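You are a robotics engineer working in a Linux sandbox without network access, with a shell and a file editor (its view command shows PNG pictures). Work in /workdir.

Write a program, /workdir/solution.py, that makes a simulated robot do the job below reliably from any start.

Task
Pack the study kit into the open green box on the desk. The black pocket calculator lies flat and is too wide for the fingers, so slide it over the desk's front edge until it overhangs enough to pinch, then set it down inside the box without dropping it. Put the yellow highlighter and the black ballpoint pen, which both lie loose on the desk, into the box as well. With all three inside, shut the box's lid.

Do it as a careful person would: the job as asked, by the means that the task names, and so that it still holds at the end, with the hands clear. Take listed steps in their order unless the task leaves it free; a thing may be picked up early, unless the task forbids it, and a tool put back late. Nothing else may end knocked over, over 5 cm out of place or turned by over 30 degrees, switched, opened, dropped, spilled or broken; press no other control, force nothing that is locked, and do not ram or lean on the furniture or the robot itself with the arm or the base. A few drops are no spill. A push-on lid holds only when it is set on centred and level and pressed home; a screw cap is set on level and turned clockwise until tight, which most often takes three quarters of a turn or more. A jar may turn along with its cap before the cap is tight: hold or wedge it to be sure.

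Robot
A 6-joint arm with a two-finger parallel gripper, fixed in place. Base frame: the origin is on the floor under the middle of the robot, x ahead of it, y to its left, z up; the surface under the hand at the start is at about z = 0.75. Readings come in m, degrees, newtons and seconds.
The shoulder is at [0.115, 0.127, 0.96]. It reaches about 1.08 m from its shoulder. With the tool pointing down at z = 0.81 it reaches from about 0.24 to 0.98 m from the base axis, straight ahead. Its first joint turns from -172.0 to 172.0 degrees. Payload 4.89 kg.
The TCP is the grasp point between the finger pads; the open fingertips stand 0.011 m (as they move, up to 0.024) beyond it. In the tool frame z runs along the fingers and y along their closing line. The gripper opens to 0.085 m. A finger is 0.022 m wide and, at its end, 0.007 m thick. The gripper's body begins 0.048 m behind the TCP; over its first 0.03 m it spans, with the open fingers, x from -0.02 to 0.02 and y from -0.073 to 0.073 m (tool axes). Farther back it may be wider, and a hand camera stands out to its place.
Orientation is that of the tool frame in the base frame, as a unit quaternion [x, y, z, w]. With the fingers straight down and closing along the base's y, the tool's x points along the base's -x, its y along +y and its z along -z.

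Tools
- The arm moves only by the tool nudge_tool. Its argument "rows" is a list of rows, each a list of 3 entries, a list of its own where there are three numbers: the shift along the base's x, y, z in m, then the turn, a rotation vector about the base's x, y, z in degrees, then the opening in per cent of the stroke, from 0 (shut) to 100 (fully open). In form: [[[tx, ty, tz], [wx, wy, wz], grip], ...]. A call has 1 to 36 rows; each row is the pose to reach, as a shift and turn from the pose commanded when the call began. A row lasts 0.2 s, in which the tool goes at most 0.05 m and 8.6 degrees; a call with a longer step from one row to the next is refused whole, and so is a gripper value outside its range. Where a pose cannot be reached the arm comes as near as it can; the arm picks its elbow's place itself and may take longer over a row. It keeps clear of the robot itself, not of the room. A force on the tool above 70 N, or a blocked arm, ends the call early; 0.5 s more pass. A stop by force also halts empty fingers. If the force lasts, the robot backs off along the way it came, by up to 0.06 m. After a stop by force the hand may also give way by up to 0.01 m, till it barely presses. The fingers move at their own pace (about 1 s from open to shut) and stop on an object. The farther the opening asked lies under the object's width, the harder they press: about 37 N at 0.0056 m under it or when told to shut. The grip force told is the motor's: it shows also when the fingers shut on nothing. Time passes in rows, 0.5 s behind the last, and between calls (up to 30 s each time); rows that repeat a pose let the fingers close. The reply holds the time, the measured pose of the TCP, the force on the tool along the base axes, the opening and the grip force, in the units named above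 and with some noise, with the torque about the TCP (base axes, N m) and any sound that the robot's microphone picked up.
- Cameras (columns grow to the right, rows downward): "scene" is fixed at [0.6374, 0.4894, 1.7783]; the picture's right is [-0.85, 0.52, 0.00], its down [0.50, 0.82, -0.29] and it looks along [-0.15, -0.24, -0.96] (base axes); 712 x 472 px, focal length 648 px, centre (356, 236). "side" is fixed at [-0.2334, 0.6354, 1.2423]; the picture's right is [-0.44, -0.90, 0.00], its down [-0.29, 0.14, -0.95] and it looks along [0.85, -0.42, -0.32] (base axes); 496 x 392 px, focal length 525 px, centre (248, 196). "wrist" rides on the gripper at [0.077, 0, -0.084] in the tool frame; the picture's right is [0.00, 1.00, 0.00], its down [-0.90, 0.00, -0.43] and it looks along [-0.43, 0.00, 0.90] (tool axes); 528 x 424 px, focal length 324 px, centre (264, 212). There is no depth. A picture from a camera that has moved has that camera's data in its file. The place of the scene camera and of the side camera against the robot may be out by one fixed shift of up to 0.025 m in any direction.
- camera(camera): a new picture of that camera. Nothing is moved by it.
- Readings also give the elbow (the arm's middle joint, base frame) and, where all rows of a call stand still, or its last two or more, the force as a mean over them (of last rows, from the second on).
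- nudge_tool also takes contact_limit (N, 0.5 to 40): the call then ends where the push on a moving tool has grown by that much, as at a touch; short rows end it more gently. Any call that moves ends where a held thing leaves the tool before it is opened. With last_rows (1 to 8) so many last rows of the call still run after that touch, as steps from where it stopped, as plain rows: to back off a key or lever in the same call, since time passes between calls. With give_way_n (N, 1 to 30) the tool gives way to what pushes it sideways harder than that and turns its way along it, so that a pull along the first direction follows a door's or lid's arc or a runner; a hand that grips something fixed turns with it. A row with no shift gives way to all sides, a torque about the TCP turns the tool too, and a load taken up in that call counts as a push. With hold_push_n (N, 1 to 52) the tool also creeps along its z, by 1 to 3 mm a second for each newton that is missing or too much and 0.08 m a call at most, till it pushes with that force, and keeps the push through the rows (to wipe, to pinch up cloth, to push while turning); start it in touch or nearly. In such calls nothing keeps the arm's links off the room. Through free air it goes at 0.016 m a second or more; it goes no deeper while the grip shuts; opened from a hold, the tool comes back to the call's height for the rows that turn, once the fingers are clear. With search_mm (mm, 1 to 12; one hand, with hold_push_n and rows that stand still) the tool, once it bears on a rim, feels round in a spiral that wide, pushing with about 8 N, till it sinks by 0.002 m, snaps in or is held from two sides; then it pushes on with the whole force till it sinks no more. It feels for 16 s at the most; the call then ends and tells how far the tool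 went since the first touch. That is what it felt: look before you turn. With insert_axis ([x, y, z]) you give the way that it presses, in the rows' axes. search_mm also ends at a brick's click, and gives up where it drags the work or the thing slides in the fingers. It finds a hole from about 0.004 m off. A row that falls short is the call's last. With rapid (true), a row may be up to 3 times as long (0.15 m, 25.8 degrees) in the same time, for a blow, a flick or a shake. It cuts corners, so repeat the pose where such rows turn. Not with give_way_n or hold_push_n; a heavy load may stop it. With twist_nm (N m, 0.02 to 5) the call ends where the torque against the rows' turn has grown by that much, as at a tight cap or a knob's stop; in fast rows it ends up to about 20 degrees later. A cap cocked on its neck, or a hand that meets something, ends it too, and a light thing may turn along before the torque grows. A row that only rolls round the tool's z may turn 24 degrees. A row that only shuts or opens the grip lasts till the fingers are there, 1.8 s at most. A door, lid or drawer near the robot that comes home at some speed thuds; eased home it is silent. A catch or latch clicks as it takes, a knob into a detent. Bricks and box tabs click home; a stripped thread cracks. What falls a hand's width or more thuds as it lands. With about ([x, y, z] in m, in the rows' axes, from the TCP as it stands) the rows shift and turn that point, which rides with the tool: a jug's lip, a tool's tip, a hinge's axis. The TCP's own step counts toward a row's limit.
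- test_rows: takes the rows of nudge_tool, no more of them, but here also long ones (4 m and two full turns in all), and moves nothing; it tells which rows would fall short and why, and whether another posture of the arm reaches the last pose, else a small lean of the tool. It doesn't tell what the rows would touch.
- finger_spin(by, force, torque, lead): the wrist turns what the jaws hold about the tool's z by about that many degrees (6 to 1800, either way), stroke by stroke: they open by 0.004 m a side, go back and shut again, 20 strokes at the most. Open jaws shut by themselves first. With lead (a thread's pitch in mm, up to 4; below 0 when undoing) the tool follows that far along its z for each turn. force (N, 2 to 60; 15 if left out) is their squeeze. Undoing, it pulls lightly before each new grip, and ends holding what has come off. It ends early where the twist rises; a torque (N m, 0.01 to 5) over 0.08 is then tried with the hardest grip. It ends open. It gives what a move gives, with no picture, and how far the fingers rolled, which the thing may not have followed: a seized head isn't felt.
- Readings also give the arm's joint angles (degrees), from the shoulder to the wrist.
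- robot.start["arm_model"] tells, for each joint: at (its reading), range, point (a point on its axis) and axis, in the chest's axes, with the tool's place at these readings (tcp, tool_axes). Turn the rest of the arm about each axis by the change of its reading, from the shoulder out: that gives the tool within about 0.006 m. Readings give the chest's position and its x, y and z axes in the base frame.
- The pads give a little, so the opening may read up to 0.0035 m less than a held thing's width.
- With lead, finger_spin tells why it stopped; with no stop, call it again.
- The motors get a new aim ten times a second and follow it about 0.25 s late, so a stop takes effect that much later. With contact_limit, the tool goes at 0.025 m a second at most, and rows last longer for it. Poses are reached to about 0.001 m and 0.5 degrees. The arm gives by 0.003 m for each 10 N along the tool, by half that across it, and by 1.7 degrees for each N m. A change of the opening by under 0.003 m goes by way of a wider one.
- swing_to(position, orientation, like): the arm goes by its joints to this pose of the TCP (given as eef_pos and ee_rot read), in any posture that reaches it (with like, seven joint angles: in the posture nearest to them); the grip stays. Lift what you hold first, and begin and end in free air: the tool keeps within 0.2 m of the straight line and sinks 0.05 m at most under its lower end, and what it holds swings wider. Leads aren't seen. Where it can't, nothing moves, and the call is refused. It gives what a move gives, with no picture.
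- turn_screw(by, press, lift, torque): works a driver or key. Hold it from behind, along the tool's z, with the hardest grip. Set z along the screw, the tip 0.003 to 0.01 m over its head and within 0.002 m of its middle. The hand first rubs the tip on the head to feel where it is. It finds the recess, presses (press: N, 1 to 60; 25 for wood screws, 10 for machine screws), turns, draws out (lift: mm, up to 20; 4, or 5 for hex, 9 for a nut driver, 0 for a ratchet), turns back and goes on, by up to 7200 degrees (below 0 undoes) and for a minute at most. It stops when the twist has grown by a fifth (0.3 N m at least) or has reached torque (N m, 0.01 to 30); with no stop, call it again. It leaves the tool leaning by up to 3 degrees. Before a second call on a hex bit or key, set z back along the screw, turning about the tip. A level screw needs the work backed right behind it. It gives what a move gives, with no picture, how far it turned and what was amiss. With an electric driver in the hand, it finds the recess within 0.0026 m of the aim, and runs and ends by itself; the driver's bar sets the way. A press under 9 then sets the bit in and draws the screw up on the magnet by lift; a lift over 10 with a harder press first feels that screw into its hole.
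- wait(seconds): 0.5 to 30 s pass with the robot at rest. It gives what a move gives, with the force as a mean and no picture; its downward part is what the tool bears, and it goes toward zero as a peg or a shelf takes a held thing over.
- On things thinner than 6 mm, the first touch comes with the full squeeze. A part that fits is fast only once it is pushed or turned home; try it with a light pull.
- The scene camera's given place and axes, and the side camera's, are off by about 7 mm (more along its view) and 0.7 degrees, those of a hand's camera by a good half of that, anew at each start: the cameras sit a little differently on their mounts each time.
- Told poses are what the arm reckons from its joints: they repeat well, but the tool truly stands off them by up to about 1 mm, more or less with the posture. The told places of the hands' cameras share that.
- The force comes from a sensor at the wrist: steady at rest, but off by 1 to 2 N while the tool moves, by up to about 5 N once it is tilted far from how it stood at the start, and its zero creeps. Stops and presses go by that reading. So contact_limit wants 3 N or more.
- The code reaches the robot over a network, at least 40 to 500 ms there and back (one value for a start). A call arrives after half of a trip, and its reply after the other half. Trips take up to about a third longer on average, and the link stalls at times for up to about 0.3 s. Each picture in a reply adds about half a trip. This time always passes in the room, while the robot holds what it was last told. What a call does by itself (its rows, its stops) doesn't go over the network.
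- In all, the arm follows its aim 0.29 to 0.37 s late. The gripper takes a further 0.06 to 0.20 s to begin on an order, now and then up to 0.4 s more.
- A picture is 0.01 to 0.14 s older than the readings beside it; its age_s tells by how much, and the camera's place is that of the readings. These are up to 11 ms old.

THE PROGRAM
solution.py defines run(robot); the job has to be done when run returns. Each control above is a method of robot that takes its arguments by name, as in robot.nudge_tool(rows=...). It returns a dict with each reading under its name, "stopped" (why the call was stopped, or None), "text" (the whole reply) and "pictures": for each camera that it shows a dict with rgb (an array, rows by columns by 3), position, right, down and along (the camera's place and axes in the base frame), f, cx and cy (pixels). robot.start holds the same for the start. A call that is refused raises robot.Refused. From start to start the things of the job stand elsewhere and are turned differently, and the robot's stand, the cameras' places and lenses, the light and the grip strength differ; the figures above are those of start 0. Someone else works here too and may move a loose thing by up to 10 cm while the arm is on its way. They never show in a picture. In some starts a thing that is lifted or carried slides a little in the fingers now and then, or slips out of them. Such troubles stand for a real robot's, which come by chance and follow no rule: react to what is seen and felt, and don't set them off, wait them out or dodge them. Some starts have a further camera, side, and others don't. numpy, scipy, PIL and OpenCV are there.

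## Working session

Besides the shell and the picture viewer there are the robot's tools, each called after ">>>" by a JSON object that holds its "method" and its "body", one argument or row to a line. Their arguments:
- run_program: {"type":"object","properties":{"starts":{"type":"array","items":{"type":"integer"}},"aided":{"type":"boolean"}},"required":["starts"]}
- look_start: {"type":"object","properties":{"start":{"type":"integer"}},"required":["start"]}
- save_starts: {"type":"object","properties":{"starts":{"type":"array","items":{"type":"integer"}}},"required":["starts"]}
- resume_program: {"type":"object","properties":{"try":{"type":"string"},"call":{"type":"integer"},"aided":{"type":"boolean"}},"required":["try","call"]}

Start 0 reads:
time: 0.0
eef_pos: [0.6183, -0.0967, 1.1562]
ee_rot: [0.001, 1.0, 0.0, 0.0]
contact_force: [0.0, 0.0, 0.0]
moment: [0.0, 0.0, 0.0]
grip_width: 0.0851
grip_force: 0.0
joint angles: [-23.5, 7.9, 0.0, 79.6, 87.5, 90.0, -23.5]
elbow: [0.1171, -0.0171, 1.3812]
chest position: [-0.0001, -0.0001, 0.9599]
chest axes: [[1.0, -0.0002, 0.0], [0.0002, 1.0, 0.0], [0.0, 0.0, 1.0]]
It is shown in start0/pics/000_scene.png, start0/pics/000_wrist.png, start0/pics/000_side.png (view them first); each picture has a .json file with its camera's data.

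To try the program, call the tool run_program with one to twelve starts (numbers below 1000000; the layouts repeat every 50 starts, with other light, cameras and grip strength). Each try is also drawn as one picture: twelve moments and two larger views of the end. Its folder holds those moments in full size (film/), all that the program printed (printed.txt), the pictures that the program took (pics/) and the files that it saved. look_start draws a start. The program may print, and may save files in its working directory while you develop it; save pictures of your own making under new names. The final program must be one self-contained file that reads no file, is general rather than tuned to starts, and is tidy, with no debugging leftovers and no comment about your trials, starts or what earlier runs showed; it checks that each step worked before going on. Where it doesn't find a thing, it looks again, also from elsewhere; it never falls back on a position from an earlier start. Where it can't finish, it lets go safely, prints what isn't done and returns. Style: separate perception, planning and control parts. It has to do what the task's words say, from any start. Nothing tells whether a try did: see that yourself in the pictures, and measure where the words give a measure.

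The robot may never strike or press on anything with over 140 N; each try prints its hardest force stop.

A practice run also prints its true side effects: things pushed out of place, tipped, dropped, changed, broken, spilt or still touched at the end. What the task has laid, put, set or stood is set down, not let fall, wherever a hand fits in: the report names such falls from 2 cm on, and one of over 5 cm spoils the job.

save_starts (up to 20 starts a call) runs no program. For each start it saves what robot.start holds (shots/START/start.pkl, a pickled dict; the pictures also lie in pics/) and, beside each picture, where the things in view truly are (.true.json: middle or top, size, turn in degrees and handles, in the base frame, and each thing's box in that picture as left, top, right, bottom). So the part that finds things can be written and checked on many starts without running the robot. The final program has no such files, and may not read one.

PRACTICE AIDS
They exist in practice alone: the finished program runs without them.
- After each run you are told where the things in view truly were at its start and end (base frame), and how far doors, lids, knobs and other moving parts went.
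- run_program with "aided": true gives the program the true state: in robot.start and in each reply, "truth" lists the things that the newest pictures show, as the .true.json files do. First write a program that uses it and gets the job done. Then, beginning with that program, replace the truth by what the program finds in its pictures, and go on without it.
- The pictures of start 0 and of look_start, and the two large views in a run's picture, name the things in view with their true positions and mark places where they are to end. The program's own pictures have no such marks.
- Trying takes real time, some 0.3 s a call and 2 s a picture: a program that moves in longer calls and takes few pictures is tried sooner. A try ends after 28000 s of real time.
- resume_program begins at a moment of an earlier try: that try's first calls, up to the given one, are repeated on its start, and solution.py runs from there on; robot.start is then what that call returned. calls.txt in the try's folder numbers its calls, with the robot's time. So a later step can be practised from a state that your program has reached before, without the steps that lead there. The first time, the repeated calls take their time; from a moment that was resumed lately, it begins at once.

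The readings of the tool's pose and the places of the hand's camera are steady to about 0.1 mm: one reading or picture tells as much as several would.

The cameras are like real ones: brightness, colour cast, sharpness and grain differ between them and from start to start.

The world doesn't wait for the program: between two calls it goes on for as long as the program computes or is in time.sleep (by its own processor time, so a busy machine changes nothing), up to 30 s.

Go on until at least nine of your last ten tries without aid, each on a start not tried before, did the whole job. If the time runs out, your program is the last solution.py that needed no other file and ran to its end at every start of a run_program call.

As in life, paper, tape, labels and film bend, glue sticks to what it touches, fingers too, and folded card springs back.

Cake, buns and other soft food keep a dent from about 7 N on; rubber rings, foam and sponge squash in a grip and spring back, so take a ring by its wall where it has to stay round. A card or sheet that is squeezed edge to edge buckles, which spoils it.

```bash
cd /workdir; ls -laR . | head -50; cat start0/pics/*.json; nproc; free -g
```

```text
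.:
total 16
drwxr-xr-x  4 agent agent 4096 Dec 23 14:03 .
drwxr-xr-x 22 root  root  4096 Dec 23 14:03 ..
drwxr-xr-x  2 agent agent 4096 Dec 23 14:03 pics
drwxr-xr-x  3 agent agent 4096 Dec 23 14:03 start0

./pics:
total 8
drwxr-xr-x 2 agent agent 4096 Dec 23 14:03 .
drwxr-xr-x 4 agent agent 4096 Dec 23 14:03 ..

./start0:
total 12
drwxr-xr-x 3 agent agent 4096 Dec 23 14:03 .
drwxr-xr-x 4 agent agent 4096 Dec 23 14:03 ..
drwxr-xr-x 2 agent agent 4096 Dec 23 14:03 pics

./start0/pics:
total 1000
drwxr-xr-x 2 agent agent   4096 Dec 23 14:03 .
drwxr-xr-x 3 agent agent   4096 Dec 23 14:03 ..
-rw-r--r-- 1 agent agent    197 Jan  1  1970 000_scene.json
-rw-r--r-- 1 agent agent 454301 Jan  1  1970 000_scene.png
-rw-r--r-- 1 agent agent    198 Jan  1  1970 000_side.json
-rw-r--r-- 1 agent agent 246696 Jan  1  1970 000_side.png
-rw-r--r-- 1 agent agent    195 Jan  1  1970 000_wrist.json
-rw-r--r-- 1 agent agent 295844 Jan  1  1970 000_wrist.png
{"position": [0.6374, 0.4894, 1.7783], "right": [-0.8512, 0.5249, 0.0], "down": [0.5028, 0.8154, -0.287], "along": [-0.1506, -0.2443, -0.9579], "f": 648.4, "cx": 356.0, "cy": 236.0, "age_s": 0.026}{"position": [-0.2334, 0.6354, 1.2423], "right": [-0.439, -0.8985, 0.0], "down": [-0.2874, 0.1404, -0.9475], "along": [0.8513, -0.4159, -0.3198], "f": 525.3, "cx": 248.0, "cy": 196.0, "age_s": 0.02}{"position": [0.5409, -0.0969, 1.242], "right": [0.0002, 1.0, 0.0009], "down": [0.9031, -0.0006, 0.4295], "along": [0.4295, 0.0008, -0.9031], "f": 323.6, "cx": 264.0, "cy": 212.0, "age_s": 0.038}2
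               total        used        free      shared  buff/cache   available
Mem:               3           0           3           0           0           3
Swap:              0           0           0
```

View /workdir/start0/pics/000_scene.png

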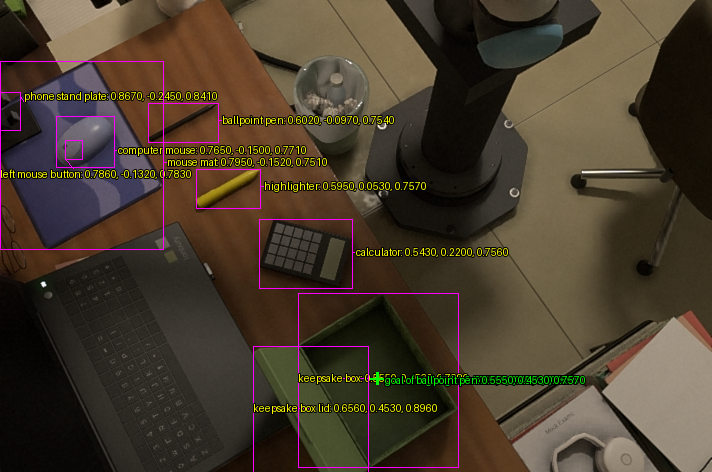

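View /workdir/start0/pics/000_wrist.png

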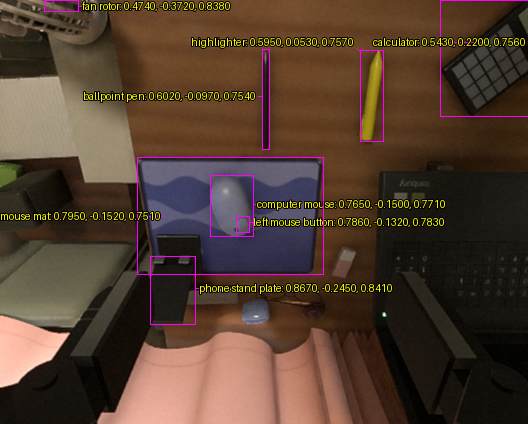

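View /workdir/start0/pics/000_side.png

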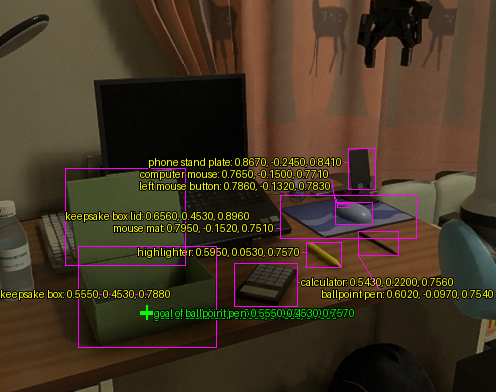

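>>> {"method": "save_starts", "body": {
  "starts": [0,1,2,3,4,5,6,7,8,9,10,11,12,13,14,15,16,17,18,19]
}}

```text
shots/0: start.pkl, pics/000_scene.true.json, pics/000_wrist.true.json, pics/000_side.true.json
shots/1: start.pkl, pics/000_scene.true.json, pics/000_wrist.true.json, pics/000_side.true.json
shots/2: start.pkl, pics/000_scene.true.json, pics/000_wrist.true.json, pics/000_side.true.json
shots/3: start.pkl, pics/000_scene.true.json, pics/000_wrist.true.json, pics/000_side.true.json
shots/4: start.pkl, pics/000_scene.true.json, pics/000_wrist.true.json, pics/000_side.true.json
shots/5: start.pkl, pics/000_scene.true.json, pics/000_wrist.true.json, pics/000_side.true.json
shots/6: start.pkl, pics/000_scene.true.json, pics/000_wrist.true.json, pics/000_side.true.json
shots/7: start.pkl, pics/000_scene.true.json, pics/000_wrist.true.json, pics/000_side.true.json
shots/8: start.pkl, pics/000_scene.true.json, pics/000_wrist.true.json, pics/000_side.true.json
shots/9: start.pkl, pics/000_scene.true.json, pics/000_wrist.true.json, pics/000_side.true.json
shots/10: start.pkl, pics/000_scene.true.json, pics/000_wrist.true.json, pics/000_side.true.json
shots/11: start.pkl, pics/000_scene.true.json, pics/000_wrist.true.json, pics/000_side.true.json
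shots/12: start.pkl, pics/000_scene.true.json, pics/000_wrist.true.json, pics/000_side.true.json
shots/13: start.pkl, pics/000_scene.true.json, pics/000_wrist.true.json, pics/000_side.true.json
shots/14: start.pkl, pics/000_scene.true.json, pics/000_wrist.true.json, pics/000_side.true.json
shots/15: start.pkl, pics/000_scene.true.json, pics/000_wrist.true.json, pics/000_side.true.json
shots/16: start.pkl, pics/000_scene.true.json, pics/000_wrist.true.json, pics/000_side.true.json
shots/17: start.pkl, pics/000_scene.true.json, pics/000_wrist.true.json, pics/000_side.true.json
shots/18: start.pkl, pics/000_scene.true.json, pics/000_wrist.true.json, pics/000_side.true.json
shots/19: start.pkl, pics/000_scene.true.json, pics/000_wrist.true.json, pics/000_side.true.json
```

```bash
cd /workdir; ls; ls shots/0 shots/0/*; for f in shots/0/pics/*.true.json; do echo $f; cat $f; echo; done
```

```text
pics
shots
start0
shots/0/start.pkl

shots/0:
pics
start.pkl

shots/0/pics:
000_scene.json
000_scene.png
000_scene.true.json
000_side.json
000_side.png
000_side.true.json
000_wrist.json
000_wrist.png
000_wrist.true.json
shots/0/pics/000_scene.true.json
{"time_s": 0.0, "things": [{"name": "calculator", "centre": [0.543, 0.22, 0.756], "size": [0.085, 0.135, 0.012], "yaw": 43.0, "tilt": 0, "foot_top_z": [0.75, 0.762], "box": [259, 219, 352, 288]}, {"name": "keepsake box", "top": [0.555, 0.453, 0.753], "size": [0.186, 0.136], "yaw": 180.0}, {"name": "highlighter", "centre": [0.595, 0.053, 0.757], "size": [0.016, 0.014, 0.12], "yaw": -90.0, "tilt": 90, "foot_top_z": [0.75, 0.764], "box": [196, 169, 260, 208]}, {"name": "keepsake box", "centre": [0.555, 0.453, 0.788], "size": [0.2, 0.15, 0.076], "yaw": -90.0, "tilt": 0, "foot_top_z": [0.75, 0.826], "box": [298, 293, 458, 467]}, {"name":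 "ballpoint pen", "centre": [0.602, -0.097, 0.754], "size": [0.01, 0.008, 0.135], "yaw": -90.0, "tilt": 90, "foot_top_z": [0.748, 0.76], "box": [148, 103, 218, 142]}, {"name": "keepsake box lid", "centre": [0.656, 0.453, 0.896], "handles": [[0.676, 0.453, 0.969]], "moves": "turns", "axis": [0.0, 1.0, 0.0], "pivot": [0.63, 0.453, 0.826], "now": 105.0, "shut_open": [0.0, 105.0], "box": [253, 346, 368, 472]}, {"name": "left mouse button", "centre": [0.786, -0.132, 0.783], "handles": [[0.785, -0.132, 0.785]], "moves": "slides", "axis": [0.0, 0.0, -1.0], "now": -0.0, "shut_open": [0.0, 0.001], "box": [65, 140, 82, 159]}, {"name": "computer mouse", "centre": [0.765, -0.15, 0.771], "size": [0.062, 0.105, 0.036], "yaw": -76.0, "tilt": 0, "foot_top_z": [0.753, 0.789], "box": [56, 116, 114, 167]}, {"name": "phone stand plate", "centre": [0.867, -0.245, 0.841], "handles": [[0.884, -0.245, 0.893]], "moves": "turns", "axis": [0.0, 1.0, 0.0], "pivot": [0.876, -0.245, 0.835], "now": -0.0, "shut_open": [0.0, 50.0], "box": [0, 92, 20, 130]}, {"name": "fan rotor", "centre": [0.474, -0.372, 0.838], "moves": "turns", "axis": [0.93, -0.37, 0.0], "pivot": [0.474, -0.372, 0.838], "now": -0.0, "shut_open": [0.0, 360.0]}, {"name": "mouse mat", "centre": [0.795, -0.152, 0.751], "size": [0.29, 0.22, 0.003], "yaw": -90.0, "tilt": 0, "foot_top_z": [0.75, 0.753], "box": [0, 61, 163, 249]}]}
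shots/0/pics/000_side.true.json
{"time_s": 0.0, "things": [{"name": "calculator", "centre": [0.543, 0.22, 0.756], "size": [0.085, 0.135, 0.012], "yaw": 43.0, "tilt": 0, "foot_top_z": [0.75, 0.762], "box": [234, 263, 297, 306]}, {"name": "keepsake box", "top": [0.555, 0.453, 0.753], "size": [0.186, 0.136], "yaw": 180.0}, {"name": "highlighter", "centre": [0.595, 0.053, 0.757], "size": [0.016, 0.014, 0.12], "yaw": -90.0, "tilt": 90, "foot_top_z": [0.75, 0.764], "box": [306, 242, 341, 267]}, {"name": "keepsake box", "centre": [0.555, 0.453, 0.788], "size": [0.2, 0.15, 0.076], "yaw": -90.0, "tilt": 0, "foot_top_z": [0.75, 0.826], "box": [78, 246, 216, 347]}, {"name": "ballpoint pen", "centre": [0.602, -0.097, 0.754], "size": [0.01, 0.008, 0.135], "yaw": -90.0, "tilt": 90, "foot_top_z": [0.748, 0.76], "box": [358, 231, 398, 255]}, {"name": "keepsake box lid", "centre": [0.656, 0.453, 0.896], "handles": [[0.676, 0.453, 0.969]], "moves": "turns", "axis": [0.0, 1.0, 0.0], "pivot": [0.63, 0.453, 0.826], "now": 105.0, "shut_open": [0.0, 105.0], "box": [65, 168, 185, 265]}, {"name": "left mouse button", "centre": [0.786, -0.132, 0.783], "handles": [[0.785, -0.132, 0.785]], "moves": "slides", "axis": [0.0, 0.0, -1.0], "now": -0.0, "shut_open": [0.0, 0.001], "box": [337, 203, 349, 207]}, {"name": "computer mouse", "centre": [0.765, -0.15, 0.771], "size": [0.062, 0.105, 0.036], "yaw": -76.0, "tilt": 0, "foot_top_z": [0.753, 0.789], "box": [335, 202, 372, 224]}, {"name": "phone stand plate", "centre": [0.867, -0.245, 0.841], "handles": [[0.884, -0.245, 0.893]], "moves": "turns", "axis": [0.0, 1.0, 0.0], "pivot": [0.876, -0.245, 0.835], "now": -0.0, "shut_open": [0.0, 50.0], "box": [348, 148, 375, 189]}, {"name": "fan rotor", "centre": [0.474, -0.372, 0.838], "moves": "turns", "axis": [0.93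, -0.37, 0.0], "pivot": [0.474, -0.372, 0.838], "now": -0.0, "shut_open": [0.0, 360.0]}, {"name": "mouse mat", "centre": [0.795, -0.152, 0.751], "size": [0.29, 0.22, 0.003], "yaw": -90.0, "tilt": 0, "foot_top_z": [0.75, 0.753], "box": [280, 195, 416, 238]}]}
shots/0/pics/000_wrist.true.json
{"time_s": 0.0, "things": [{"name": "calculator", "centre": [0.543, 0.22, 0.756], "size": [0.085, 0.135, 0.012], "yaw": 43.0, "tilt": 0, "foot_top_z": [0.75, 0.762], "box": [440, 0, 528, 116]}, {"name": "keepsake box", "top": [0.555, 0.453, 0.753], "size": [0.186, 0.136], "yaw": 180.0}, {"name": "highlighter", "centre": [0.595, 0.053, 0.757], "size": [0.016, 0.014, 0.12], "yaw": -90.0, "tilt": 90, "foot_top_z": [0.75, 0.764], "box": [360, 50, 383, 141]}, {"name": "keepsake box", "centre": [0.555, 0.453, 0.788], "size": [0.2, 0.15, 0.076], "yaw": -90.0, "tilt": 0, "foot_top_z": [0.75, 0.826]}, {"name": "ballpoint pen", "centre": [0.602, -0.097, 0.754], "size": [0.01, 0.008, 0.135], "yaw": -90.0, "tilt": 90, "foot_top_z": [0.748, 0.76], "box": [262, 49, 269, 149]}, {"name": "keepsake box lid", "centre": [0.656, 0.453, 0.896], "handles": [[0.676, 0.453, 0.969]], "moves": "turns", "axis": [0.0, 1.0, 0.0], "pivot": [0.63, 0.453, 0.826], "now": 105.0, "shut_open": [0.0, 105.0]}, {"name": "left mouse button", "centre": [0.786, -0.132, 0.783], "handles": [[0.785, -0.132, 0.785]], "moves": "slides", "axis": [0.0, 0.0, -1.0], "now": -0.0, "shut_open": [0.0, 0.001], "box": [236, 216, 249, 232]}, {"name": "computer mouse", "centre": [0.765, -0.15, 0.771], "size": [0.062, 0.105, 0.036], "yaw": -76.0, "tilt": 0, "foot_top_z": [0.753, 0.789], "box": [210, 175, 253, 236]}, {"name": "phone stand plate", "centre": [0.867, -0.245, 0.841], "handles": [[0.884, -0.245, 0.893]], "moves": "turns", "axis": [0.0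, 1.0, 0.0], "pivot": [0.876, -0.245, 0.835], "now": -0.0, "shut_open": [0.0, 50.0], "box": [150, 256, 195, 324]}, {"name": "fan rotor", "centre": [0.474, -0.372, 0.838], "moves": "turns", "axis": [0.93, -0.37, 0.0], "pivot": [0.474, -0.372, 0.838], "now": -0.0, "shut_open": [0.0, 360.0], "box": [44, 0, 78, 11]}, {"name": "mouse mat", "centre": [0.795, -0.152, 0.751], "size": [0.29, 0.22, 0.003], "yaw": -90.0, "tilt": 0, "foot_top_z": [0.75, 0.753], "box": [137, 157, 323, 274]}]}
```

>>> {"method": "save_starts", "body": {
  "starts": [20,21,22,23,24,25,26,27,28,29,30,31,32,33,34,35,36,37,38,39]
}}

```text
shots/20: start.pkl, pics/000_scene.true.json, pics/000_wrist.true.json, pics/000_side.true.json
shots/21: start.pkl, pics/000_scene.true.json, pics/000_wrist.true.json, pics/000_side.true.json
shots/22: start.pkl, pics/000_scene.true.json, pics/000_wrist.true.json, pics/000_side.true.json
shots/23: start.pkl, pics/000_scene.true.json, pics/000_wrist.true.json, pics/000_side.true.json
shots/24: start.pkl, pics/000_scene.true.json, pics/000_wrist.true.json, pics/000_side.true.json
shots/25: start.pkl, pics/000_scene.true.json, pics/000_wrist.true.json, pics/000_side.true.json
shots/26: start.pkl, pics/000_scene.true.json, pics/000_wrist.true.json, pics/000_side.true.json
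shots/27: start.pkl, pics/000_scene.true.json, pics/000_wrist.true.json, pics/000_side.true.json
shots/28: start.pkl, pics/000_scene.true.json, pics/000_wrist.true.json, pics/000_side.true.json
shots/29: start.pkl, pics/000_scene.true.json, pics/000_wrist.true.json, pics/000_side.true.json
shots/30: start.pkl, pics/000_scene.true.json, pics/000_wrist.true.json, pics/000_side.true.json
shots/31: start.pkl, pics/000_scene.true.json, pics/000_wrist.true.json, pics/000_side.true.json
shots/32: start.pkl, pics/000_scene.true.json, pics/000_wrist.true.json, pics/000_side.true.json
shots/33: start.pkl, pics/000_scene.true.json, pics/000_wrist.true.json, pics/000_side.true.json
shots/34: start.pkl, pics/000_scene.true.json, pics/000_wrist.true.json, pics/000_side.true.json
shots/35: start.pkl, pics/000_scene.true.json, pics/000_wrist.true.json, pics/000_side.true.json
shots/36: start.pkl, pics/000_scene.true.json, pics/000_wrist.true.json, pics/000_side.true.json
shots/37: start.pkl, pics/000_scene.true.json, pics/000_wrist.true.json, pics/000_side.true.json
shots/38: start.pkl, pics/000_scene.true.json, pics/000_wrist.true.json, pics/000_side.true.json
shots/39: start.pkl, pics/000_scene.true.json, pics/000_wrist.true.json, pics/000_side.true.json
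```

```bash
cd /workdir; mkdir -p dev; cat > dev/summ.py <<'E'
import pickle,json,glob,sys,numpy as np
s=pickle.load(open('shots/0/start.pkl','rb'))
for k,v in s.items():
    if k!='pictures': print(k,':',v)
for i in range(40):
    s=pickle.load(open(f'shots/{i}/start.pkl','rb'))
    T={}
    for f in glob.glob(f'shots/{i}/pics/*.true.json'):
        for t in json.load(open(f))['things']:
            if 'top' in t: continue
            T[t['name']]=t
    print(i,np.round(s['eef_pos'],3),list(s['pictures']), np.round(s['pictures']['scene']['position'],2))
    for n in ['calculator','keepsake box','highlighter','ballpoint pen']:
        t=T.pop(n,None)
        if t: print('    ',n,t['centre'],t['size'],t['yaw'])
        else: print('    ',n,None)
    t=T.pop('keepsake box lid',None)
    if t: print('     lid',t['pivot'],t['axis'],t['now'],t['shut_open'],t['handles'])
    print('    ',[(n,t['centre'][:2]) for n,t in T.items()])
E
python3 dev/summ.py
```

```text
stopped : None
text : time: 0.0
eef_pos: [0.6183, -0.0967, 1.1562]
ee_rot: [0.001, 1.0, 0.0, 0.0]
contact_force: [0.0, 0.0, 0.0]
moment: [0.0, 0.0, 0.0]
grip_width: 0.0851
grip_force: 0.0
joint angles: [-23.5, 7.9, 0.0, 79.6, 87.5, 90.0, -23.5]
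elbow: [0.1171, -0.0171, 1.3812]
chest position: [-0.0001, -0.0001, 0.9599]
chest axes: [[1.0, -0.0002, 0.0], [0.0002, 1.0, 0.0], [0.0, 0.0, 1.0]]
time : 0.0
eef_pos : [0.6183, -0.0967, 1.1562]
ee_rot : [0.001, 1.0, 0.0, 0.0]
contact_force : [0.0, 0.0, 0.0]
moment : [0.0, 0.0, 0.0]
grip_width : 0.0851
grip_force : 0.0
joint angles : [-23.5, 7.9, 0.0, 79.6, 87.5, 90.0, -23.5]
elbow : [0.1171, -0.0171, 1.3812]
chest position : [-0.0001, -0.0001, 0.9599]
chest axes : [[1.0, -0.0002, 0.0], [0.0002, 1.0, 0.0], [0.0, 0.0, 1.0]]
arm_model : {'at': [-23.52, 7.92, 0.0, 79.56, 87.51, 90.0, -23.47], 'range': [[-170.0, 170.0], [-95.0, 112.0], [0.0, 0.0], [2.0, 164.0], [-66.0, 273.0], [-170.0, 170.0], [-175.0, 175.0]], 'point': [[0.06, 0.0, 0.0], [0.1151, 0.1265, 0.0], [0.1151, 0.1265, 0.0], [0.1165, -0.017, 0.4209], [0.4756, -0.1732, 0.4382], [0.5263, -0.0568, 0.4382], [0.618, -0.0967, 0.3382]], 'axis': [[0.0, 0.0, 1.0], [0.399, 0.9169, 0.0], [0.0, 0.0, 0.0], [0.399, 0.9169, 0.0], [-0.399, -0.9169, 0.0], [-0.9169, 0.399, -0.0005], [0.0005, -0.0002, -1.0]], 'slides': [False, False, False, False, False, False, False], 'tcp': [0.6181, -0.0967, 0.1962], 'tool_axes': [[-1.0, 0.0009, -0.0005], [0.0009, 1.0, -0.0002], [0.0005, -0.0002, -1.0]]}
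0 [ 0.618 -0.097  1.156] ['scene', 'wrist', 'side'] [0.64 0.49 1.78]
     calculator [0.543, 0.22, 0.756] [0.085, 0.135, 0.012] 43.0
     keepsake box [0.555, 0.453, 0.788] [0.2, 0.15, 0.076] -90.0
     highlighter [0.595, 0.053, 0.757] [0.016, 0.014, 0.12] -90.0
     ballpoint pen [0.602, -0.097, 0.754] [0.01, 0.008, 0.135] -90.0
     lid [0.63, 0.453, 0.826] [0.0, 1.0, 0.0] 105.0 [0.0, 105.0] [[0.676, 0.453, 0.969]]
     [('left mouse button', [0.786, -0.132]), ('computer mouse', [0.765, -0.15]), ('phone stand plate', [0.867, -0.245]), ('fan rotor', [0.474, -0.372]), ('mouse mat', [0.795, -0.152])]
1 [0.473 0.18  1.185] ['scene', 'wrist', 'side'] [0.62 0.2  2.19]
     calculator [0.585, 0.187, 0.756] [0.085, 0.135, 0.012] -76.0
     keepsake box [0.605, 0.453, 0.788] [0.2, 0.15, 0.076] -90.0
     highlighter [0.645, 0.053, 0.757] [0.016, 0.014, 0.12] -90.0
     ballpoint pen [0.653, -0.097, 0.754] [0.01, 0.008, 0.135] -90.0
     lid [0.68, 0.453, 0.826] [0.0, 1.0, 0.0] 105.0 [0.0, 105.0] [[0.726, 0.453, 0.969]]
     []
2 [ 0.456 -0.017  1.204] ['scene', 'wrist', 'side'] [0.49 0.31 1.84]
     calculator [0.538, 0.212, 0.756] [0.085, 0.135, 0.012] -2.0
     keepsake box [0.555, 0.453, 0.788] [0.2, 0.15, 0.076] -90.0
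     highlighter [0.595, 0.053, 0.757] [0.016, 0.014, 0.12] -90.0
     ballpoint pen [0.602, -0.097, 0.754] [0.01, 0.008, 0.135] -90.0
     lid [0.63, 0.453, 0.826] [0.0, 1.0, 0.0] 105.0 [0.0, 105.0] [[0.676, 0.453, 0.969]]
     []
3 [0.26  0.497 1.18 ] ['scene', 'wrist', 'side'] [0.7  0.53 1.79]
     calculator [0.615, 0.223, 0.756] [0.085, 0.135, 0.012] 4.0
     keepsake box [0.655, 0.453, 0.788] [0.2, 0.15, 0.076] -90.0
     highlighter [0.695, 0.053, 0.757] [0.016, 0.014, 0.12] -90.0
     ballpoint pen [0.703, -0.097, 0.754] [0.01, 0.008, 0.135] -90.0
     lid [0.73, 0.453, 0.826] [0.0, 1.0, 0.0] 105.0 [0.0, 105.0] [[0.776, 0.453, 0.969]]
     []
4 [ 0.556 -0.071  1.162] ['scene', 'wrist', 'side'] [0.43 0.24 1.84]
     calculator [0.592, 0.255, 0.756] [0.085, 0.135, 0.012] 174.0
     keepsake box [0.605, 0.503, 0.788] [0.2, 0.15, 0.076] -90.0
     highlighter [0.645, 0.103, 0.757] [0.016, 0.014, 0.12] -90.0
     ballpoint pen [0.653, -0.047, 0.754] [0.01, 0.008, 0.135] -90.0
     lid [0.68, 0.503, 0.826] [0.0, 1.0, 0.0] 105.0 [0.0, 105.0] [[0.726, 0.503, 0.969]]
     [('fan rotor', [0.524, -0.322]), ('desk fan', [0.527, -0.322])]
5 [0.376 0.29  1.12 ] ['scene', 'wrist', 'side'] [0.6  0.31 1.83]
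     calculator [0.589, 0.199, 0.756] [0.085, 0.135, 0.012] 85.0
     keepsake box [0.605, 0.453, 0.788] [0.2, 0.15, 0.076] -90.0
     highlighter [0.645, 0.053, 0.757] [0.016, 0.014, 0.12] -90.0
     ballpoint pen [0.653, -0.097, 0.754] [0.01, 0.008, 0.135] -90.0
     lid [0.68, 0.453, 0.826] [0.0, 1.0, 0.0] 105.0 [0.0, 105.0] [[0.726, 0.453, 0.969]]
     []
6 [0.589 0.026 1.154] ['scene', 'wrist', 'side'] [0.18 0.35 1.78]
     calculator [0.544, 0.217, 0.756] [0.085, 0.135, 0.012] -140.0
     keepsake box [0.555, 0.453, 0.788] [0.2, 0.15, 0.076] -90.0
     highlighter [0.595, 0.053, 0.757] [0.016, 0.014, 0.12] -90.0
     ballpoint pen [0.603, -0.097, 0.754] [0.01, 0.008, 0.135] -90.0
     lid [0.63, 0.453, 0.826] [0.0, 1.0, 0.0] 105.0 [0.0, 105.0] [[0.676, 0.453, 0.969]]
     [('laptop power button', [0.899, 0.108]), ('laptop lid', [0.932, 0.258]), ('left mouse button', [0.786, -0.132])]
7 [0.53  0.167 1.128] ['scene', 'wrist', 'side'] [0.67 0.52 2.15]
     calculator [0.584, 0.266, 0.756] [0.085, 0.135, 0.012] -154.0
     keepsake box [0.605, 0.503, 0.788] [0.2, 0.15, 0.076] -90.0
     highlighter [0.645, 0.103, 0.757] [0.016, 0.014, 0.12] -90.0
     ballpoint pen [0.652, -0.047, 0.754] [0.01, 0.008, 0.135] -90.0
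     lid [0.68, 0.503, 0.826] [0.0, 1.0, 0.0] 105.0 [0.0, 105.0] [[0.726, 0.503, 0.969]]
     []
8 [0.365 0.301 1.145] ['scene', 'wrist', 'side'] [0.57 0.21 1.84]
     calculator [0.544, 0.215, 0.756] [0.085, 0.135, 0.012] -103.0
     keepsake box [0.555, 0.453, 0.788] [0.2, 0.15, 0.076] -90.0
     highlighter [0.595, 0.053, 0.757] [0.016, 0.014, 0.12] -90.0
     ballpoint pen [0.603, -0.097, 0.754] [0.01, 0.008, 0.135] -90.0
     lid [0.63, 0.453, 0.826] [0.0, 1.0, 0.0] 105.0 [0.0, 105.0] [[0.676, 0.453, 0.969]]
     []
9 [0.391 0.184 1.145] ['scene', 'wrist', 'side'] [0.64 0.21 1.84]
     calculator [0.592, 0.192, 0.756] [0.085, 0.135, 0.012] 113.0
     keepsake box [0.594, 0.47, 0.788] [0.2, 0.15, 0.076] -87.0
     highlighter [0.645, 0.053, 0.757] [0.016, 0.014, 0.12] -90.0
     ballpoint pen [0.653, -0.097, 0.754] [0.01, 0.008, 0.135] -90.0
     lid [0.669, 0.474, 0.826] [-0.06, 1.0, 0.0] 105.0 [0.0, 105.0] [[0.714, 0.477, 0.969]]
     []
10 [ 0.528 -0.188  1.19 ] ['scene', 'wrist', 'side'] [0.47 0.35 2.17]
     calculator [0.586, 0.171, 0.756] [0.085, 0.135, 0.012] -10.0
     keepsake box [0.605, 0.403, 0.788] [0.2, 0.15, 0.076] -90.0
     highlighter [0.645, 0.003, 0.757] [0.016, 0.014, 0.12] -90.0
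     ballpoint pen [0.653, -0.147, 0.754] [0.01, 0.008, 0.135] -90.0
     lid [0.68, 0.403, 0.826] [0.0, 1.0, 0.0] 105.0 [0.0, 105.0] [[0.726, 0.403, 0.969]]
     [('fan rotor', [0.524, -0.422]), ('desk fan', [0.527, -0.422])]
11 [0.161 0.472 1.165] ['scene', 'wrist', 'side'] [0.59 0.28 1.87]
     calculator [0.567, 0.186, 0.756] [0.085, 0.135, 0.012] 111.0
     keepsake box [0.605, 0.453, 0.788] [0.2, 0.15, 0.076] -90.0
     highlighter [0.645, 0.053, 0.757] [0.016, 0.014, 0.12] -90.0
     ballpoint pen [0.653, -0.097, 0.754] [0.01, 0.008, 0.135] -90.0
     lid [0.68, 0.453, 0.826] [0.0, 1.0, 0.0] 105.0 [0.0, 105.0] [[0.726, 0.453, 0.969]]
     []
12 [ 0.534 -0.17   1.187] ['scene', 'wrist', 'side'] [0.62 0.19 1.84]
     calculator [0.607, 0.276, 0.756] [0.085, 0.135, 0.012] 35.0
     keepsake box [0.655, 0.503, 0.788] [0.2, 0.15, 0.076] -90.0
     highlighter [0.695, 0.103, 0.757] [0.016, 0.014, 0.12] -90.0
     ballpoint pen [0.702, -0.047, 0.754] [0.01, 0.008, 0.135] -90.0
     lid [0.73, 0.503, 0.826] [0.0, 1.0, 0.0] 105.0 [0.0, 105.0] [[0.776, 0.503, 0.969]]
     [('fan rotor', [0.574, -0.322]), ('desk fan', [0.577, -0.322])]
13 [0.52  0.031 1.128] ['scene', 'wrist', 'side'] [0.59 0.54 1.8 ]
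     calculator [0.621, 0.27, 0.756] [0.085, 0.135, 0.012] -169.0
     keepsake box [0.655, 0.503, 0.788] [0.2, 0.15, 0.076] -90.0
     highlighter [0.695, 0.103, 0.757] [0.016, 0.014, 0.12] -90.0
     ballpoint pen [0.702, -0.047, 0.754] [0.01, 0.008, 0.135] -90.0
     lid [0.73, 0.503, 0.826] [0.0, 1.0, 0.0] 105.0 [0.0, 105.0] [[0.776, 0.503, 0.969]]
     []
14 [0.555 0.082 1.138] ['scene', 'wrist', 'side'] [0.26 0.35 1.78]
     calculator [0.631, 0.193, 0.756] [0.085, 0.135, 0.012] -47.0
     keepsake box [0.655, 0.453, 0.788] [0.2, 0.15, 0.076] -90.0
     highlighter [0.695, 0.053, 0.757] [0.016, 0.014, 0.12] -90.0
     ballpoint pen [0.702, -0.097, 0.754] [0.01, 0.008, 0.135] -90.0
     lid [0.73, 0.453, 0.826] [0.0, 1.0, 0.0] 105.0 [0.0, 105.0] [[0.776, 0.453, 0.969]]
     []
15 [0.574 0.035 1.171] ['scene', 'wrist', 'side'] [0.31 0.45 1.79]
     calculator [0.564, 0.213, 0.756] [0.085, 0.135, 0.012] -158.0
     keepsake box [0.605, 0.453, 0.788] [0.2, 0.15, 0.076] -90.0
     highlighter [0.645, 0.053, 0.757] [0.016, 0.014, 0.12] -90.0
     ballpoint pen [0.653, -0.097, 0.754] [0.01, 0.008, 0.135] -90.0
     lid [0.68, 0.453, 0.826] [0.0, 1.0, 0.0] 105.0 [0.0, 105.0] [[0.726, 0.453, 0.969]]
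     []
16 [0.175 0.413 1.194] ['scene', 'wrist', 'side'] [0.29 0.47 1.83]
     calculator [0.576, 0.218, 0.756] [0.085, 0.135, 0.012] -154.0
     keepsake box [0.605, 0.453, 0.788] [0.2, 0.15, 0.076] -90.0
     highlighter [0.645, 0.053, 0.757] [0.016, 0.014, 0.12] -90.0
     ballpoint pen [0.652, -0.097, 0.754] [0.01, 0.008, 0.135] -90.0
     lid [0.68, 0.453, 0.826] [0.0, 1.0, 0.0] 105.0 [0.0, 105.0] [[0.726, 0.453, 0.969]]
     []
17 [0.496 0.126 1.204] ['scene', 'wrist', 'side'] [0.68 0.02 1.82]
     calculator [0.592, 0.17, 0.756] [0.085, 0.135, 0.012] -21.0
     keepsake box [0.59, 0.383, 0.788] [0.2, 0.15, 0.076] -93.0
     highlighter [0.645, 0.003, 0.757] [0.016, 0.014, 0.12] -90.0
     ballpoint pen [0.652, -0.147, 0.754] [0.01, 0.008, 0.135] -90.0
     lid [0.665, 0.379, 0.826] [0.05, 1.0, 0.0] 105.0 [0.0, 105.0] [[0.711, 0.377, 0.969]]
     []
18 [ 0.628 -0.104  1.104] ['scene', 'wrist', 'side'] [0.36 0.27 1.83]
     calculator [0.532, 0.186, 0.756] [0.085, 0.135, 0.012] -31.0
     keepsake box [0.555, 0.453, 0.788] [0.2, 0.15, 0.076] -90.0
     highlighter [0.595, 0.053, 0.757] [0.016, 0.014, 0.12] -90.0
     ballpoint pen [0.603, -0.097, 0.754] [0.01, 0.008, 0.135] -90.0
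     lid [0.63, 0.453, 0.826] [0.0, 1.0, 0.0] 105.0 [0.0, 105.0] [[0.676, 0.453, 0.969]]
     [('left mouse button', [0.786, -0.132]), ('computer mouse', [0.765, -0.15]), ('phone stand plate', [0.868, -0.245]), ('mouse mat', [0.795, -0.152]), ('fan rotor', [0.474, -0.372]), ('desk fan', [0.477, -0.372]), ('phone stand', [0.86, -0.245])]
19 [0.642 0.049 1.116] ['scene', 'wrist', 'side'] [0.76 0.13 2.16]
     calculator [0.625, 0.203, 0.756] [0.085, 0.135, 0.012] -90.0
     keepsake box [0.647, 0.383, 0.788] [0.2, 0.15, 0.076] -82.0
     highlighter [0.695, 0.053, 0.757] [0.016, 0.014, 0.12] -90.0
     ballpoint pen [0.703, -0.097, 0.754] [0.01, 0.008, 0.135] -90.0
     lid [0.721, 0.394, 0.826] [-0.15, 0.99, 0.0] 105.0 [0.0, 105.0] [[0.766, 0.401, 0.969]]
     [('laptop power button', [0.999, 0.108])]
20 [0.285 0.479 1.12 ] ['scene', 'wrist', 'side'] [0.64 0.15 1.83]
     calculator [0.595, 0.268, 0.756] [0.085, 0.135, 0.012] -55.0
     keepsake box [0.605, 0.503, 0.788] [0.2, 0.15, 0.076] -90.0
     highlighter [0.645, 0.103, 0.757] [0.016, 0.014, 0.12] -90.0
     ballpoint pen [0.652, -0.047, 0.754] [0.01, 0.008, 0.135] -90.0
     lid [0.68, 0.503, 0.826] [0.0, 1.0, 0.0] 105.0 [0.0, 105.0] [[0.726, 0.503, 0.969]]
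     []
21 [0.583 0.112 1.173] ['scene', 'wrist', 'side'] [0.27 0.44 1.78]
     calculator [0.594, 0.23, 0.756] [0.085, 0.135, 0.012] -6.0
     keepsake box [0.605, 0.453, 0.788] [0.2, 0.15, 0.076] -90.0
     highlighter [0.645, 0.053, 0.757] [0.016, 0.014, 0.12] -90.0
     ballpoint pen [0.653, -0.097, 0.754] [0.01, 0.008, 0.135] -90.0
     lid [0.68, 0.453, 0.826] [0.0, 1.0, 0.0] 105.0 [0.0, 105.0] [[0.726, 0.453, 0.969]]
     []
22 [ 0.477 -0.016  1.18 ] ['scene', 'wrist', 'side'] [0.6  0.18 1.83]
     calculator [0.58, 0.242, 0.756] [0.085, 0.135, 0.012] 66.0
     keepsake box [0.605, 0.503, 0.788] [0.2, 0.15, 0.076] -90.0
     highlighter [0.645, 0.103, 0.757] [0.016, 0.014, 0.12] -90.0
     ballpoint pen [0.652, -0.047, 0.754] [0.01, 0.008, 0.135] -90.0
     lid [0.68, 0.503, 0.826] [0.0, 1.0, 0.0] 105.0 [0.0, 105.0] [[0.726, 0.503, 0.969]]
     []
23 [0.379 0.481 1.138] ['scene', 'wrist', 'side'] [0.63 0.13 1.84]
     calculator [0.629, 0.142, 0.756] [0.085, 0.135, 0.012] -56.0
     keepsake box [0.655, 0.403, 0.788] [0.2, 0.15, 0.076] -90.0
     highlighter [0.695, 0.003, 0.757] [0.016, 0.014, 0.12] -90.0
     ballpoint pen [0.702, -0.147, 0.754] [0.01, 0.008, 0.135] -90.0
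     lid [0.73, 0.403, 0.826] [0.0, 1.0, 0.0] 105.0 [0.0, 105.0] [[0.776, 0.403, 0.969]]
     []
24 [ 0.56  -0.003  1.161] ['scene', 'wrist', 'side'] [0.31 0.48 1.79]
     calculator [0.524, 0.191, 0.756] [0.085, 0.135, 0.012] -151.0
     keepsake box [0.555, 0.453, 0.788] [0.2, 0.15, 0.076] -90.0
     highlighter [0.595, 0.053, 0.757] [0.016, 0.014, 0.12] -90.0
     ballpoint pen [0.603, -0.097, 0.754] [0.01, 0.008, 0.135] -90.0
     lid [0.63, 0.453, 0.826] [0.0, 1.0, 0.0] 105.0 [0.0, 105.0] [[0.676, 0.453, 0.969]]
     []
25 [0.276 0.448 1.137] ['scene', 'wrist', 'side'] [0.51 0.33 1.86]
     calculator [0.613, 0.208, 0.756] [0.085, 0.135, 0.012] 62.0
     keepsake box [0.655, 0.453, 0.788] [0.2, 0.15, 0.076] -90.0
     highlighter [0.695, 0.053, 0.757] [0.016, 0.014, 0.12] -90.0
     ballpoint pen [0.702, -0.097, 0.754] [0.01, 0.008, 0.135] -90.0
     lid [0.73, 0.453, 0.826] [0.0, 1.0, 0.0] 105.0 [0.0, 105.0] [[0.776, 0.453, 0.969]]
     []
26 [0.49  0.126 1.166] ['scene', 'wrist', 'side'] [0.58 0.2  1.84]
     calculator [0.519, 0.225, 0.756] [0.085, 0.135, 0.012] 166.0
     keepsake box [0.555, 0.453, 0.788] [0.2, 0.15, 0.076] -90.0
     highlighter [0.595, 0.053, 0.757] [0.016, 0.014, 0.12] -90.0
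     ballpoint pen [0.602, -0.097, 0.754] [0.01, 0.008, 0.135] -90.0
     lid [0.63, 0.453, 0.826] [0.0, 1.0, 0.0] 105.0 [0.0, 105.0] [[0.676, 0.453, 0.969]]
     []
27 [ 0.525 -0.117  1.172] ['scene', 'wrist', 'side'] [0.3  0.38 1.81]
     calculator [0.528, 0.226, 0.756] [0.085, 0.135, 0.012] -138.0
     keepsake box [0.555, 0.453, 0.788] [0.2, 0.15, 0.076] -90.0
     highlighter [0.595, 0.053, 0.757] [0.016, 0.014, 0.12] -90.0
     ballpoint pen [0.602, -0.097, 0.754] [0.01, 0.008, 0.135] -90.0
     lid [0.63, 0.453, 0.826] [0.0, 1.0, 0.0] 105.0 [0.0, 105.0] [[0.676, 0.453, 0.969]]
     [('fan rotor', [0.474, -0.372]), ('desk fan', [0.477, -0.372])]
28 [ 0.549 -0.111  1.21 ] ['scene', 'wrist', 'side'] [0.6  0.34 1.82]
     calculator [0.606, 0.265, 0.756] [0.085, 0.135, 0.012] -150.0
     keepsake box [0.655, 0.503, 0.788] [0.2, 0.15, 0.076] -90.0
     highlighter [0.695, 0.103, 0.757] [0.016, 0.014, 0.12] -90.0
     ballpoint pen [0.702, -0.047, 0.754] [0.01, 0.008, 0.135] -90.0
     lid [0.73, 0.503, 0.826] [0.0, 1.0, 0.0] 105.0 [0.0, 105.0] [[0.776, 0.503, 0.969]]
     [('fan rotor', [0.574, -0.322]), ('desk fan', [0.577, -0.322])]
29 [0.162 0.545 1.14 ] ['scene', 'wrist', 'side'] [0.3  0.   1.83]
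     calculator [0.509, 0.219, 0.756] [0.085, 0.135, 0.012] 87.0
     keepsake box [0.555, 0.453, 0.788] [0.2, 0.15, 0.076] -90.0
     highlighter [0.595, 0.053, 0.757] [0.016, 0.014, 0.12] -90.0
     ballpoint pen [0.602, -0.097, 0.754] [0.01, 0.008, 0.135] -90.0
     lid [0.63, 0.453, 0.826] [0.0, 1.0, 0.0] 105.0 [0.0, 105.0] [[0.676, 0.453, 0.969]]
     [('lid', [0.47, 0.835]), ('glue bottle', [0.47, 0.835])]
30 [0.175 0.518 1.198] ['scene', 'wrist', 'side'] [ 0.45 -0.1   1.81]
     calculator [0.54, 0.206, 0.756] [0.085, 0.135, 0.012] -144.0
     keepsake box [0.555, 0.453, 0.788] [0.2, 0.15, 0.076] -90.0
     highlighter [0.595, 0.053, 0.757] [0.016, 0.014, 0.12] -90.0
     ballpoint pen [0.602, -0.097, 0.754] [0.01, 0.008, 0.135] -90.0
     lid [0.63, 0.453, 0.826] [0.0, 1.0, 0.0] 105.0 [0.0, 105.0] [[0.676, 0.453, 0.969]]
     [('lid', [0.47, 0.835]), ('glue bottle', [0.47, 0.835])]
31 [0.364 0.426 1.128] ['scene', 'wrist', 'side'] [ 0.56 -0.08  1.78]
     calculator [0.539, 0.227, 0.756] [0.085, 0.135, 0.012] -14.0
     keepsake box [0.555, 0.453, 0.788] [0.2, 0.15, 0.076] -90.0
     highlighter [0.595, 0.053, 0.757] [0.016, 0.014, 0.12] -90.0
     ballpoint pen [0.602, -0.097, 0.754] [0.01, 0.008, 0.135] -90.0
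     lid [0.63, 0.453, 0.826] [0.0, 1.0, 0.0] 105.0 [0.0, 105.0] [[0.676, 0.453, 0.969]]
     []
32 [0.333 0.286 1.197] ['scene', 'wrist', 'side'] [ 0.44 -0.04  1.8 ]
     calculator [0.53, 0.223, 0.756] [0.085, 0.135, 0.012] -148.0
     keepsake box [0.555, 0.453, 0.788] [0.2, 0.15, 0.076] -90.0
     highlighter [0.595, 0.053, 0.757] [0.016, 0.014, 0.12] -90.0
     ballpoint pen [0.602, -0.097, 0.754] [0.01, 0.008, 0.135] -90.0
     lid [0.63, 0.453, 0.826] [0.0, 1.0, 0.0] 105.0 [0.0, 105.0] [[0.676, 0.453, 0.969]]
     []
33 [0.41  0.262 1.123] ['scene', 'wrist', 'side'] [0.61 0.23 2.19]
     calculator [0.583, 0.136, 0.756] [0.085, 0.135, 0.012] 179.0
     keepsake box [0.605, 0.403, 0.788] [0.2, 0.15, 0.076] -90.0
     highlighter [0.645, 0.003, 0.757] [0.016, 0.014, 0.12] -90.0
     ballpoint pen [0.652, -0.147, 0.754] [0.01, 0.008, 0.135] -90.0
     lid [0.68, 0.403, 0.826] [0.0, 1.0, 0.0] 105.0 [0.0, 105.0] [[0.726, 0.403, 0.969]]
     []
34 [0.448 0.3   1.127] ['scene', 'wrist', 'side'] [ 0.63 -0.04  1.81]
     calculator [0.575, 0.153, 0.756] [0.085, 0.135, 0.012] -90.0
     keepsake box [0.589, 0.372, 0.788] [0.2, 0.15, 0.076] -101.0
     highlighter [0.645, 0.003, 0.757] [0.016, 0.014, 0.12] -90.0
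     ballpoint pen [0.652, -0.147, 0.754] [0.01, 0.008, 0.135] -90.0
     lid [0.663, 0.358, 0.826] [0.18, 0.98, 0.0] 105.0 [0.0, 105.0] [[0.708, 0.35, 0.969]]
     []
35 [0.474 0.057 1.196] ['scene', 'wrist', 'side'] [0.71 0.25 1.8 ]
     calculator [0.511, 0.14, 0.756] [0.085, 0.135, 0.012] -134.0
     keepsake box [0.555, 0.403, 0.788] [0.2, 0.15, 0.076] -90.0
     highlighter [0.595, 0.003, 0.757] [0.016, 0.014, 0.12] -90.0
     ballpoint pen [0.602, -0.147, 0.754] [0.01, 0.008, 0.135] -90.0
     lid [0.63, 0.403, 0.826] [0.0, 1.0, 0.0] 105.0 [0.0, 105.0] [[0.676, 0.403, 0.969]]
     []
36 [0.431 0.359 1.181] ['scene', 'wrist', 'side'] [0.55 0.28 1.84]
     calculator [0.585, 0.152, 0.756] [0.085, 0.135, 0.012] 165.0
     keepsake box [0.605, 0.403, 0.788] [0.2, 0.15, 0.076] -90.0
     highlighter [0.645, 0.003, 0.757] [0.016, 0.014, 0.12] -90.0
     ballpoint pen [0.652, -0.147, 0.754] [0.01, 0.008, 0.135] -90.0
     lid [0.68, 0.403, 0.826] [0.0, 1.0, 0.0] 105.0 [0.0, 105.0] [[0.726, 0.403, 0.969]]
     [('glue bottle', [0.52, 0.785])]
37 [0.555 0.168 1.113] ['scene', 'wrist', 'side'] [0.33 0.51 1.78]
     calculator [0.537, 0.227, 0.756] [0.085, 0.135, 0.012] 160.0
     keepsake box [0.555, 0.453, 0.788] [0.2, 0.15, 0.076] -90.0
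     highlighter [0.595, 0.053, 0.757] [0.016, 0.014, 0.12] -90.0
     ballpoint pen [0.602, -0.097, 0.754] [0.01, 0.008, 0.135] -90.0
     lid [0.63, 0.453, 0.826] [0.0, 1.0, 0.0] 105.0 [0.0, 105.0] [[0.676, 0.453, 0.969]]
     [('laptop', [0.811, 0.258]), ('laptop lid', [0.932, 0.258]), ('laptop stand', [0.805, 0.258]), ('laptop power button', [0.899, 0.108])]
38 [ 0.558 -0.05   1.132] ['scene', 'wrist', 'side'] [0.47 0.26 1.84]
     calculator [0.583, 0.216, 0.756] [0.085, 0.135, 0.012] -66.0
     keepsake box [0.599, 0.427, 0.788] [0.2, 0.15, 0.076] -81.0
     highlighter [0.645, 0.053, 0.757] [0.016, 0.014, 0.12] -90.0
     ballpoint pen [0.653, -0.097, 0.754] [0.01, 0.008, 0.135] -90.0
     lid [0.673, 0.439, 0.826] [-0.16, 0.99, 0.0] 105.0 [0.0, 105.0] [[0.718, 0.446, 0.969]]
     [('fan rotor', [0.524, -0.372])]
39 [0.565 0.166 1.136] ['scene', 'wrist', 'side'] [0.6  0.54 1.79]
     calculator [0.56, 0.267, 0.756] [0.085, 0.135, 0.012] -132.0
     keepsake box [0.605, 0.503, 0.788] [0.2, 0.15, 0.076] -90.0
     highlighter [0.645, 0.103, 0.757] [0.016, 0.014, 0.12] -90.0
     ballpoint pen [0.652, -0.047, 0.754] [0.01, 0.008, 0.135] -90.0
     lid [0.68, 0.503, 0.826] [0.0, 1.0, 0.0] 105.0 [0.0, 105.0] [[0.726, 0.503, 0.969]]
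     []
```

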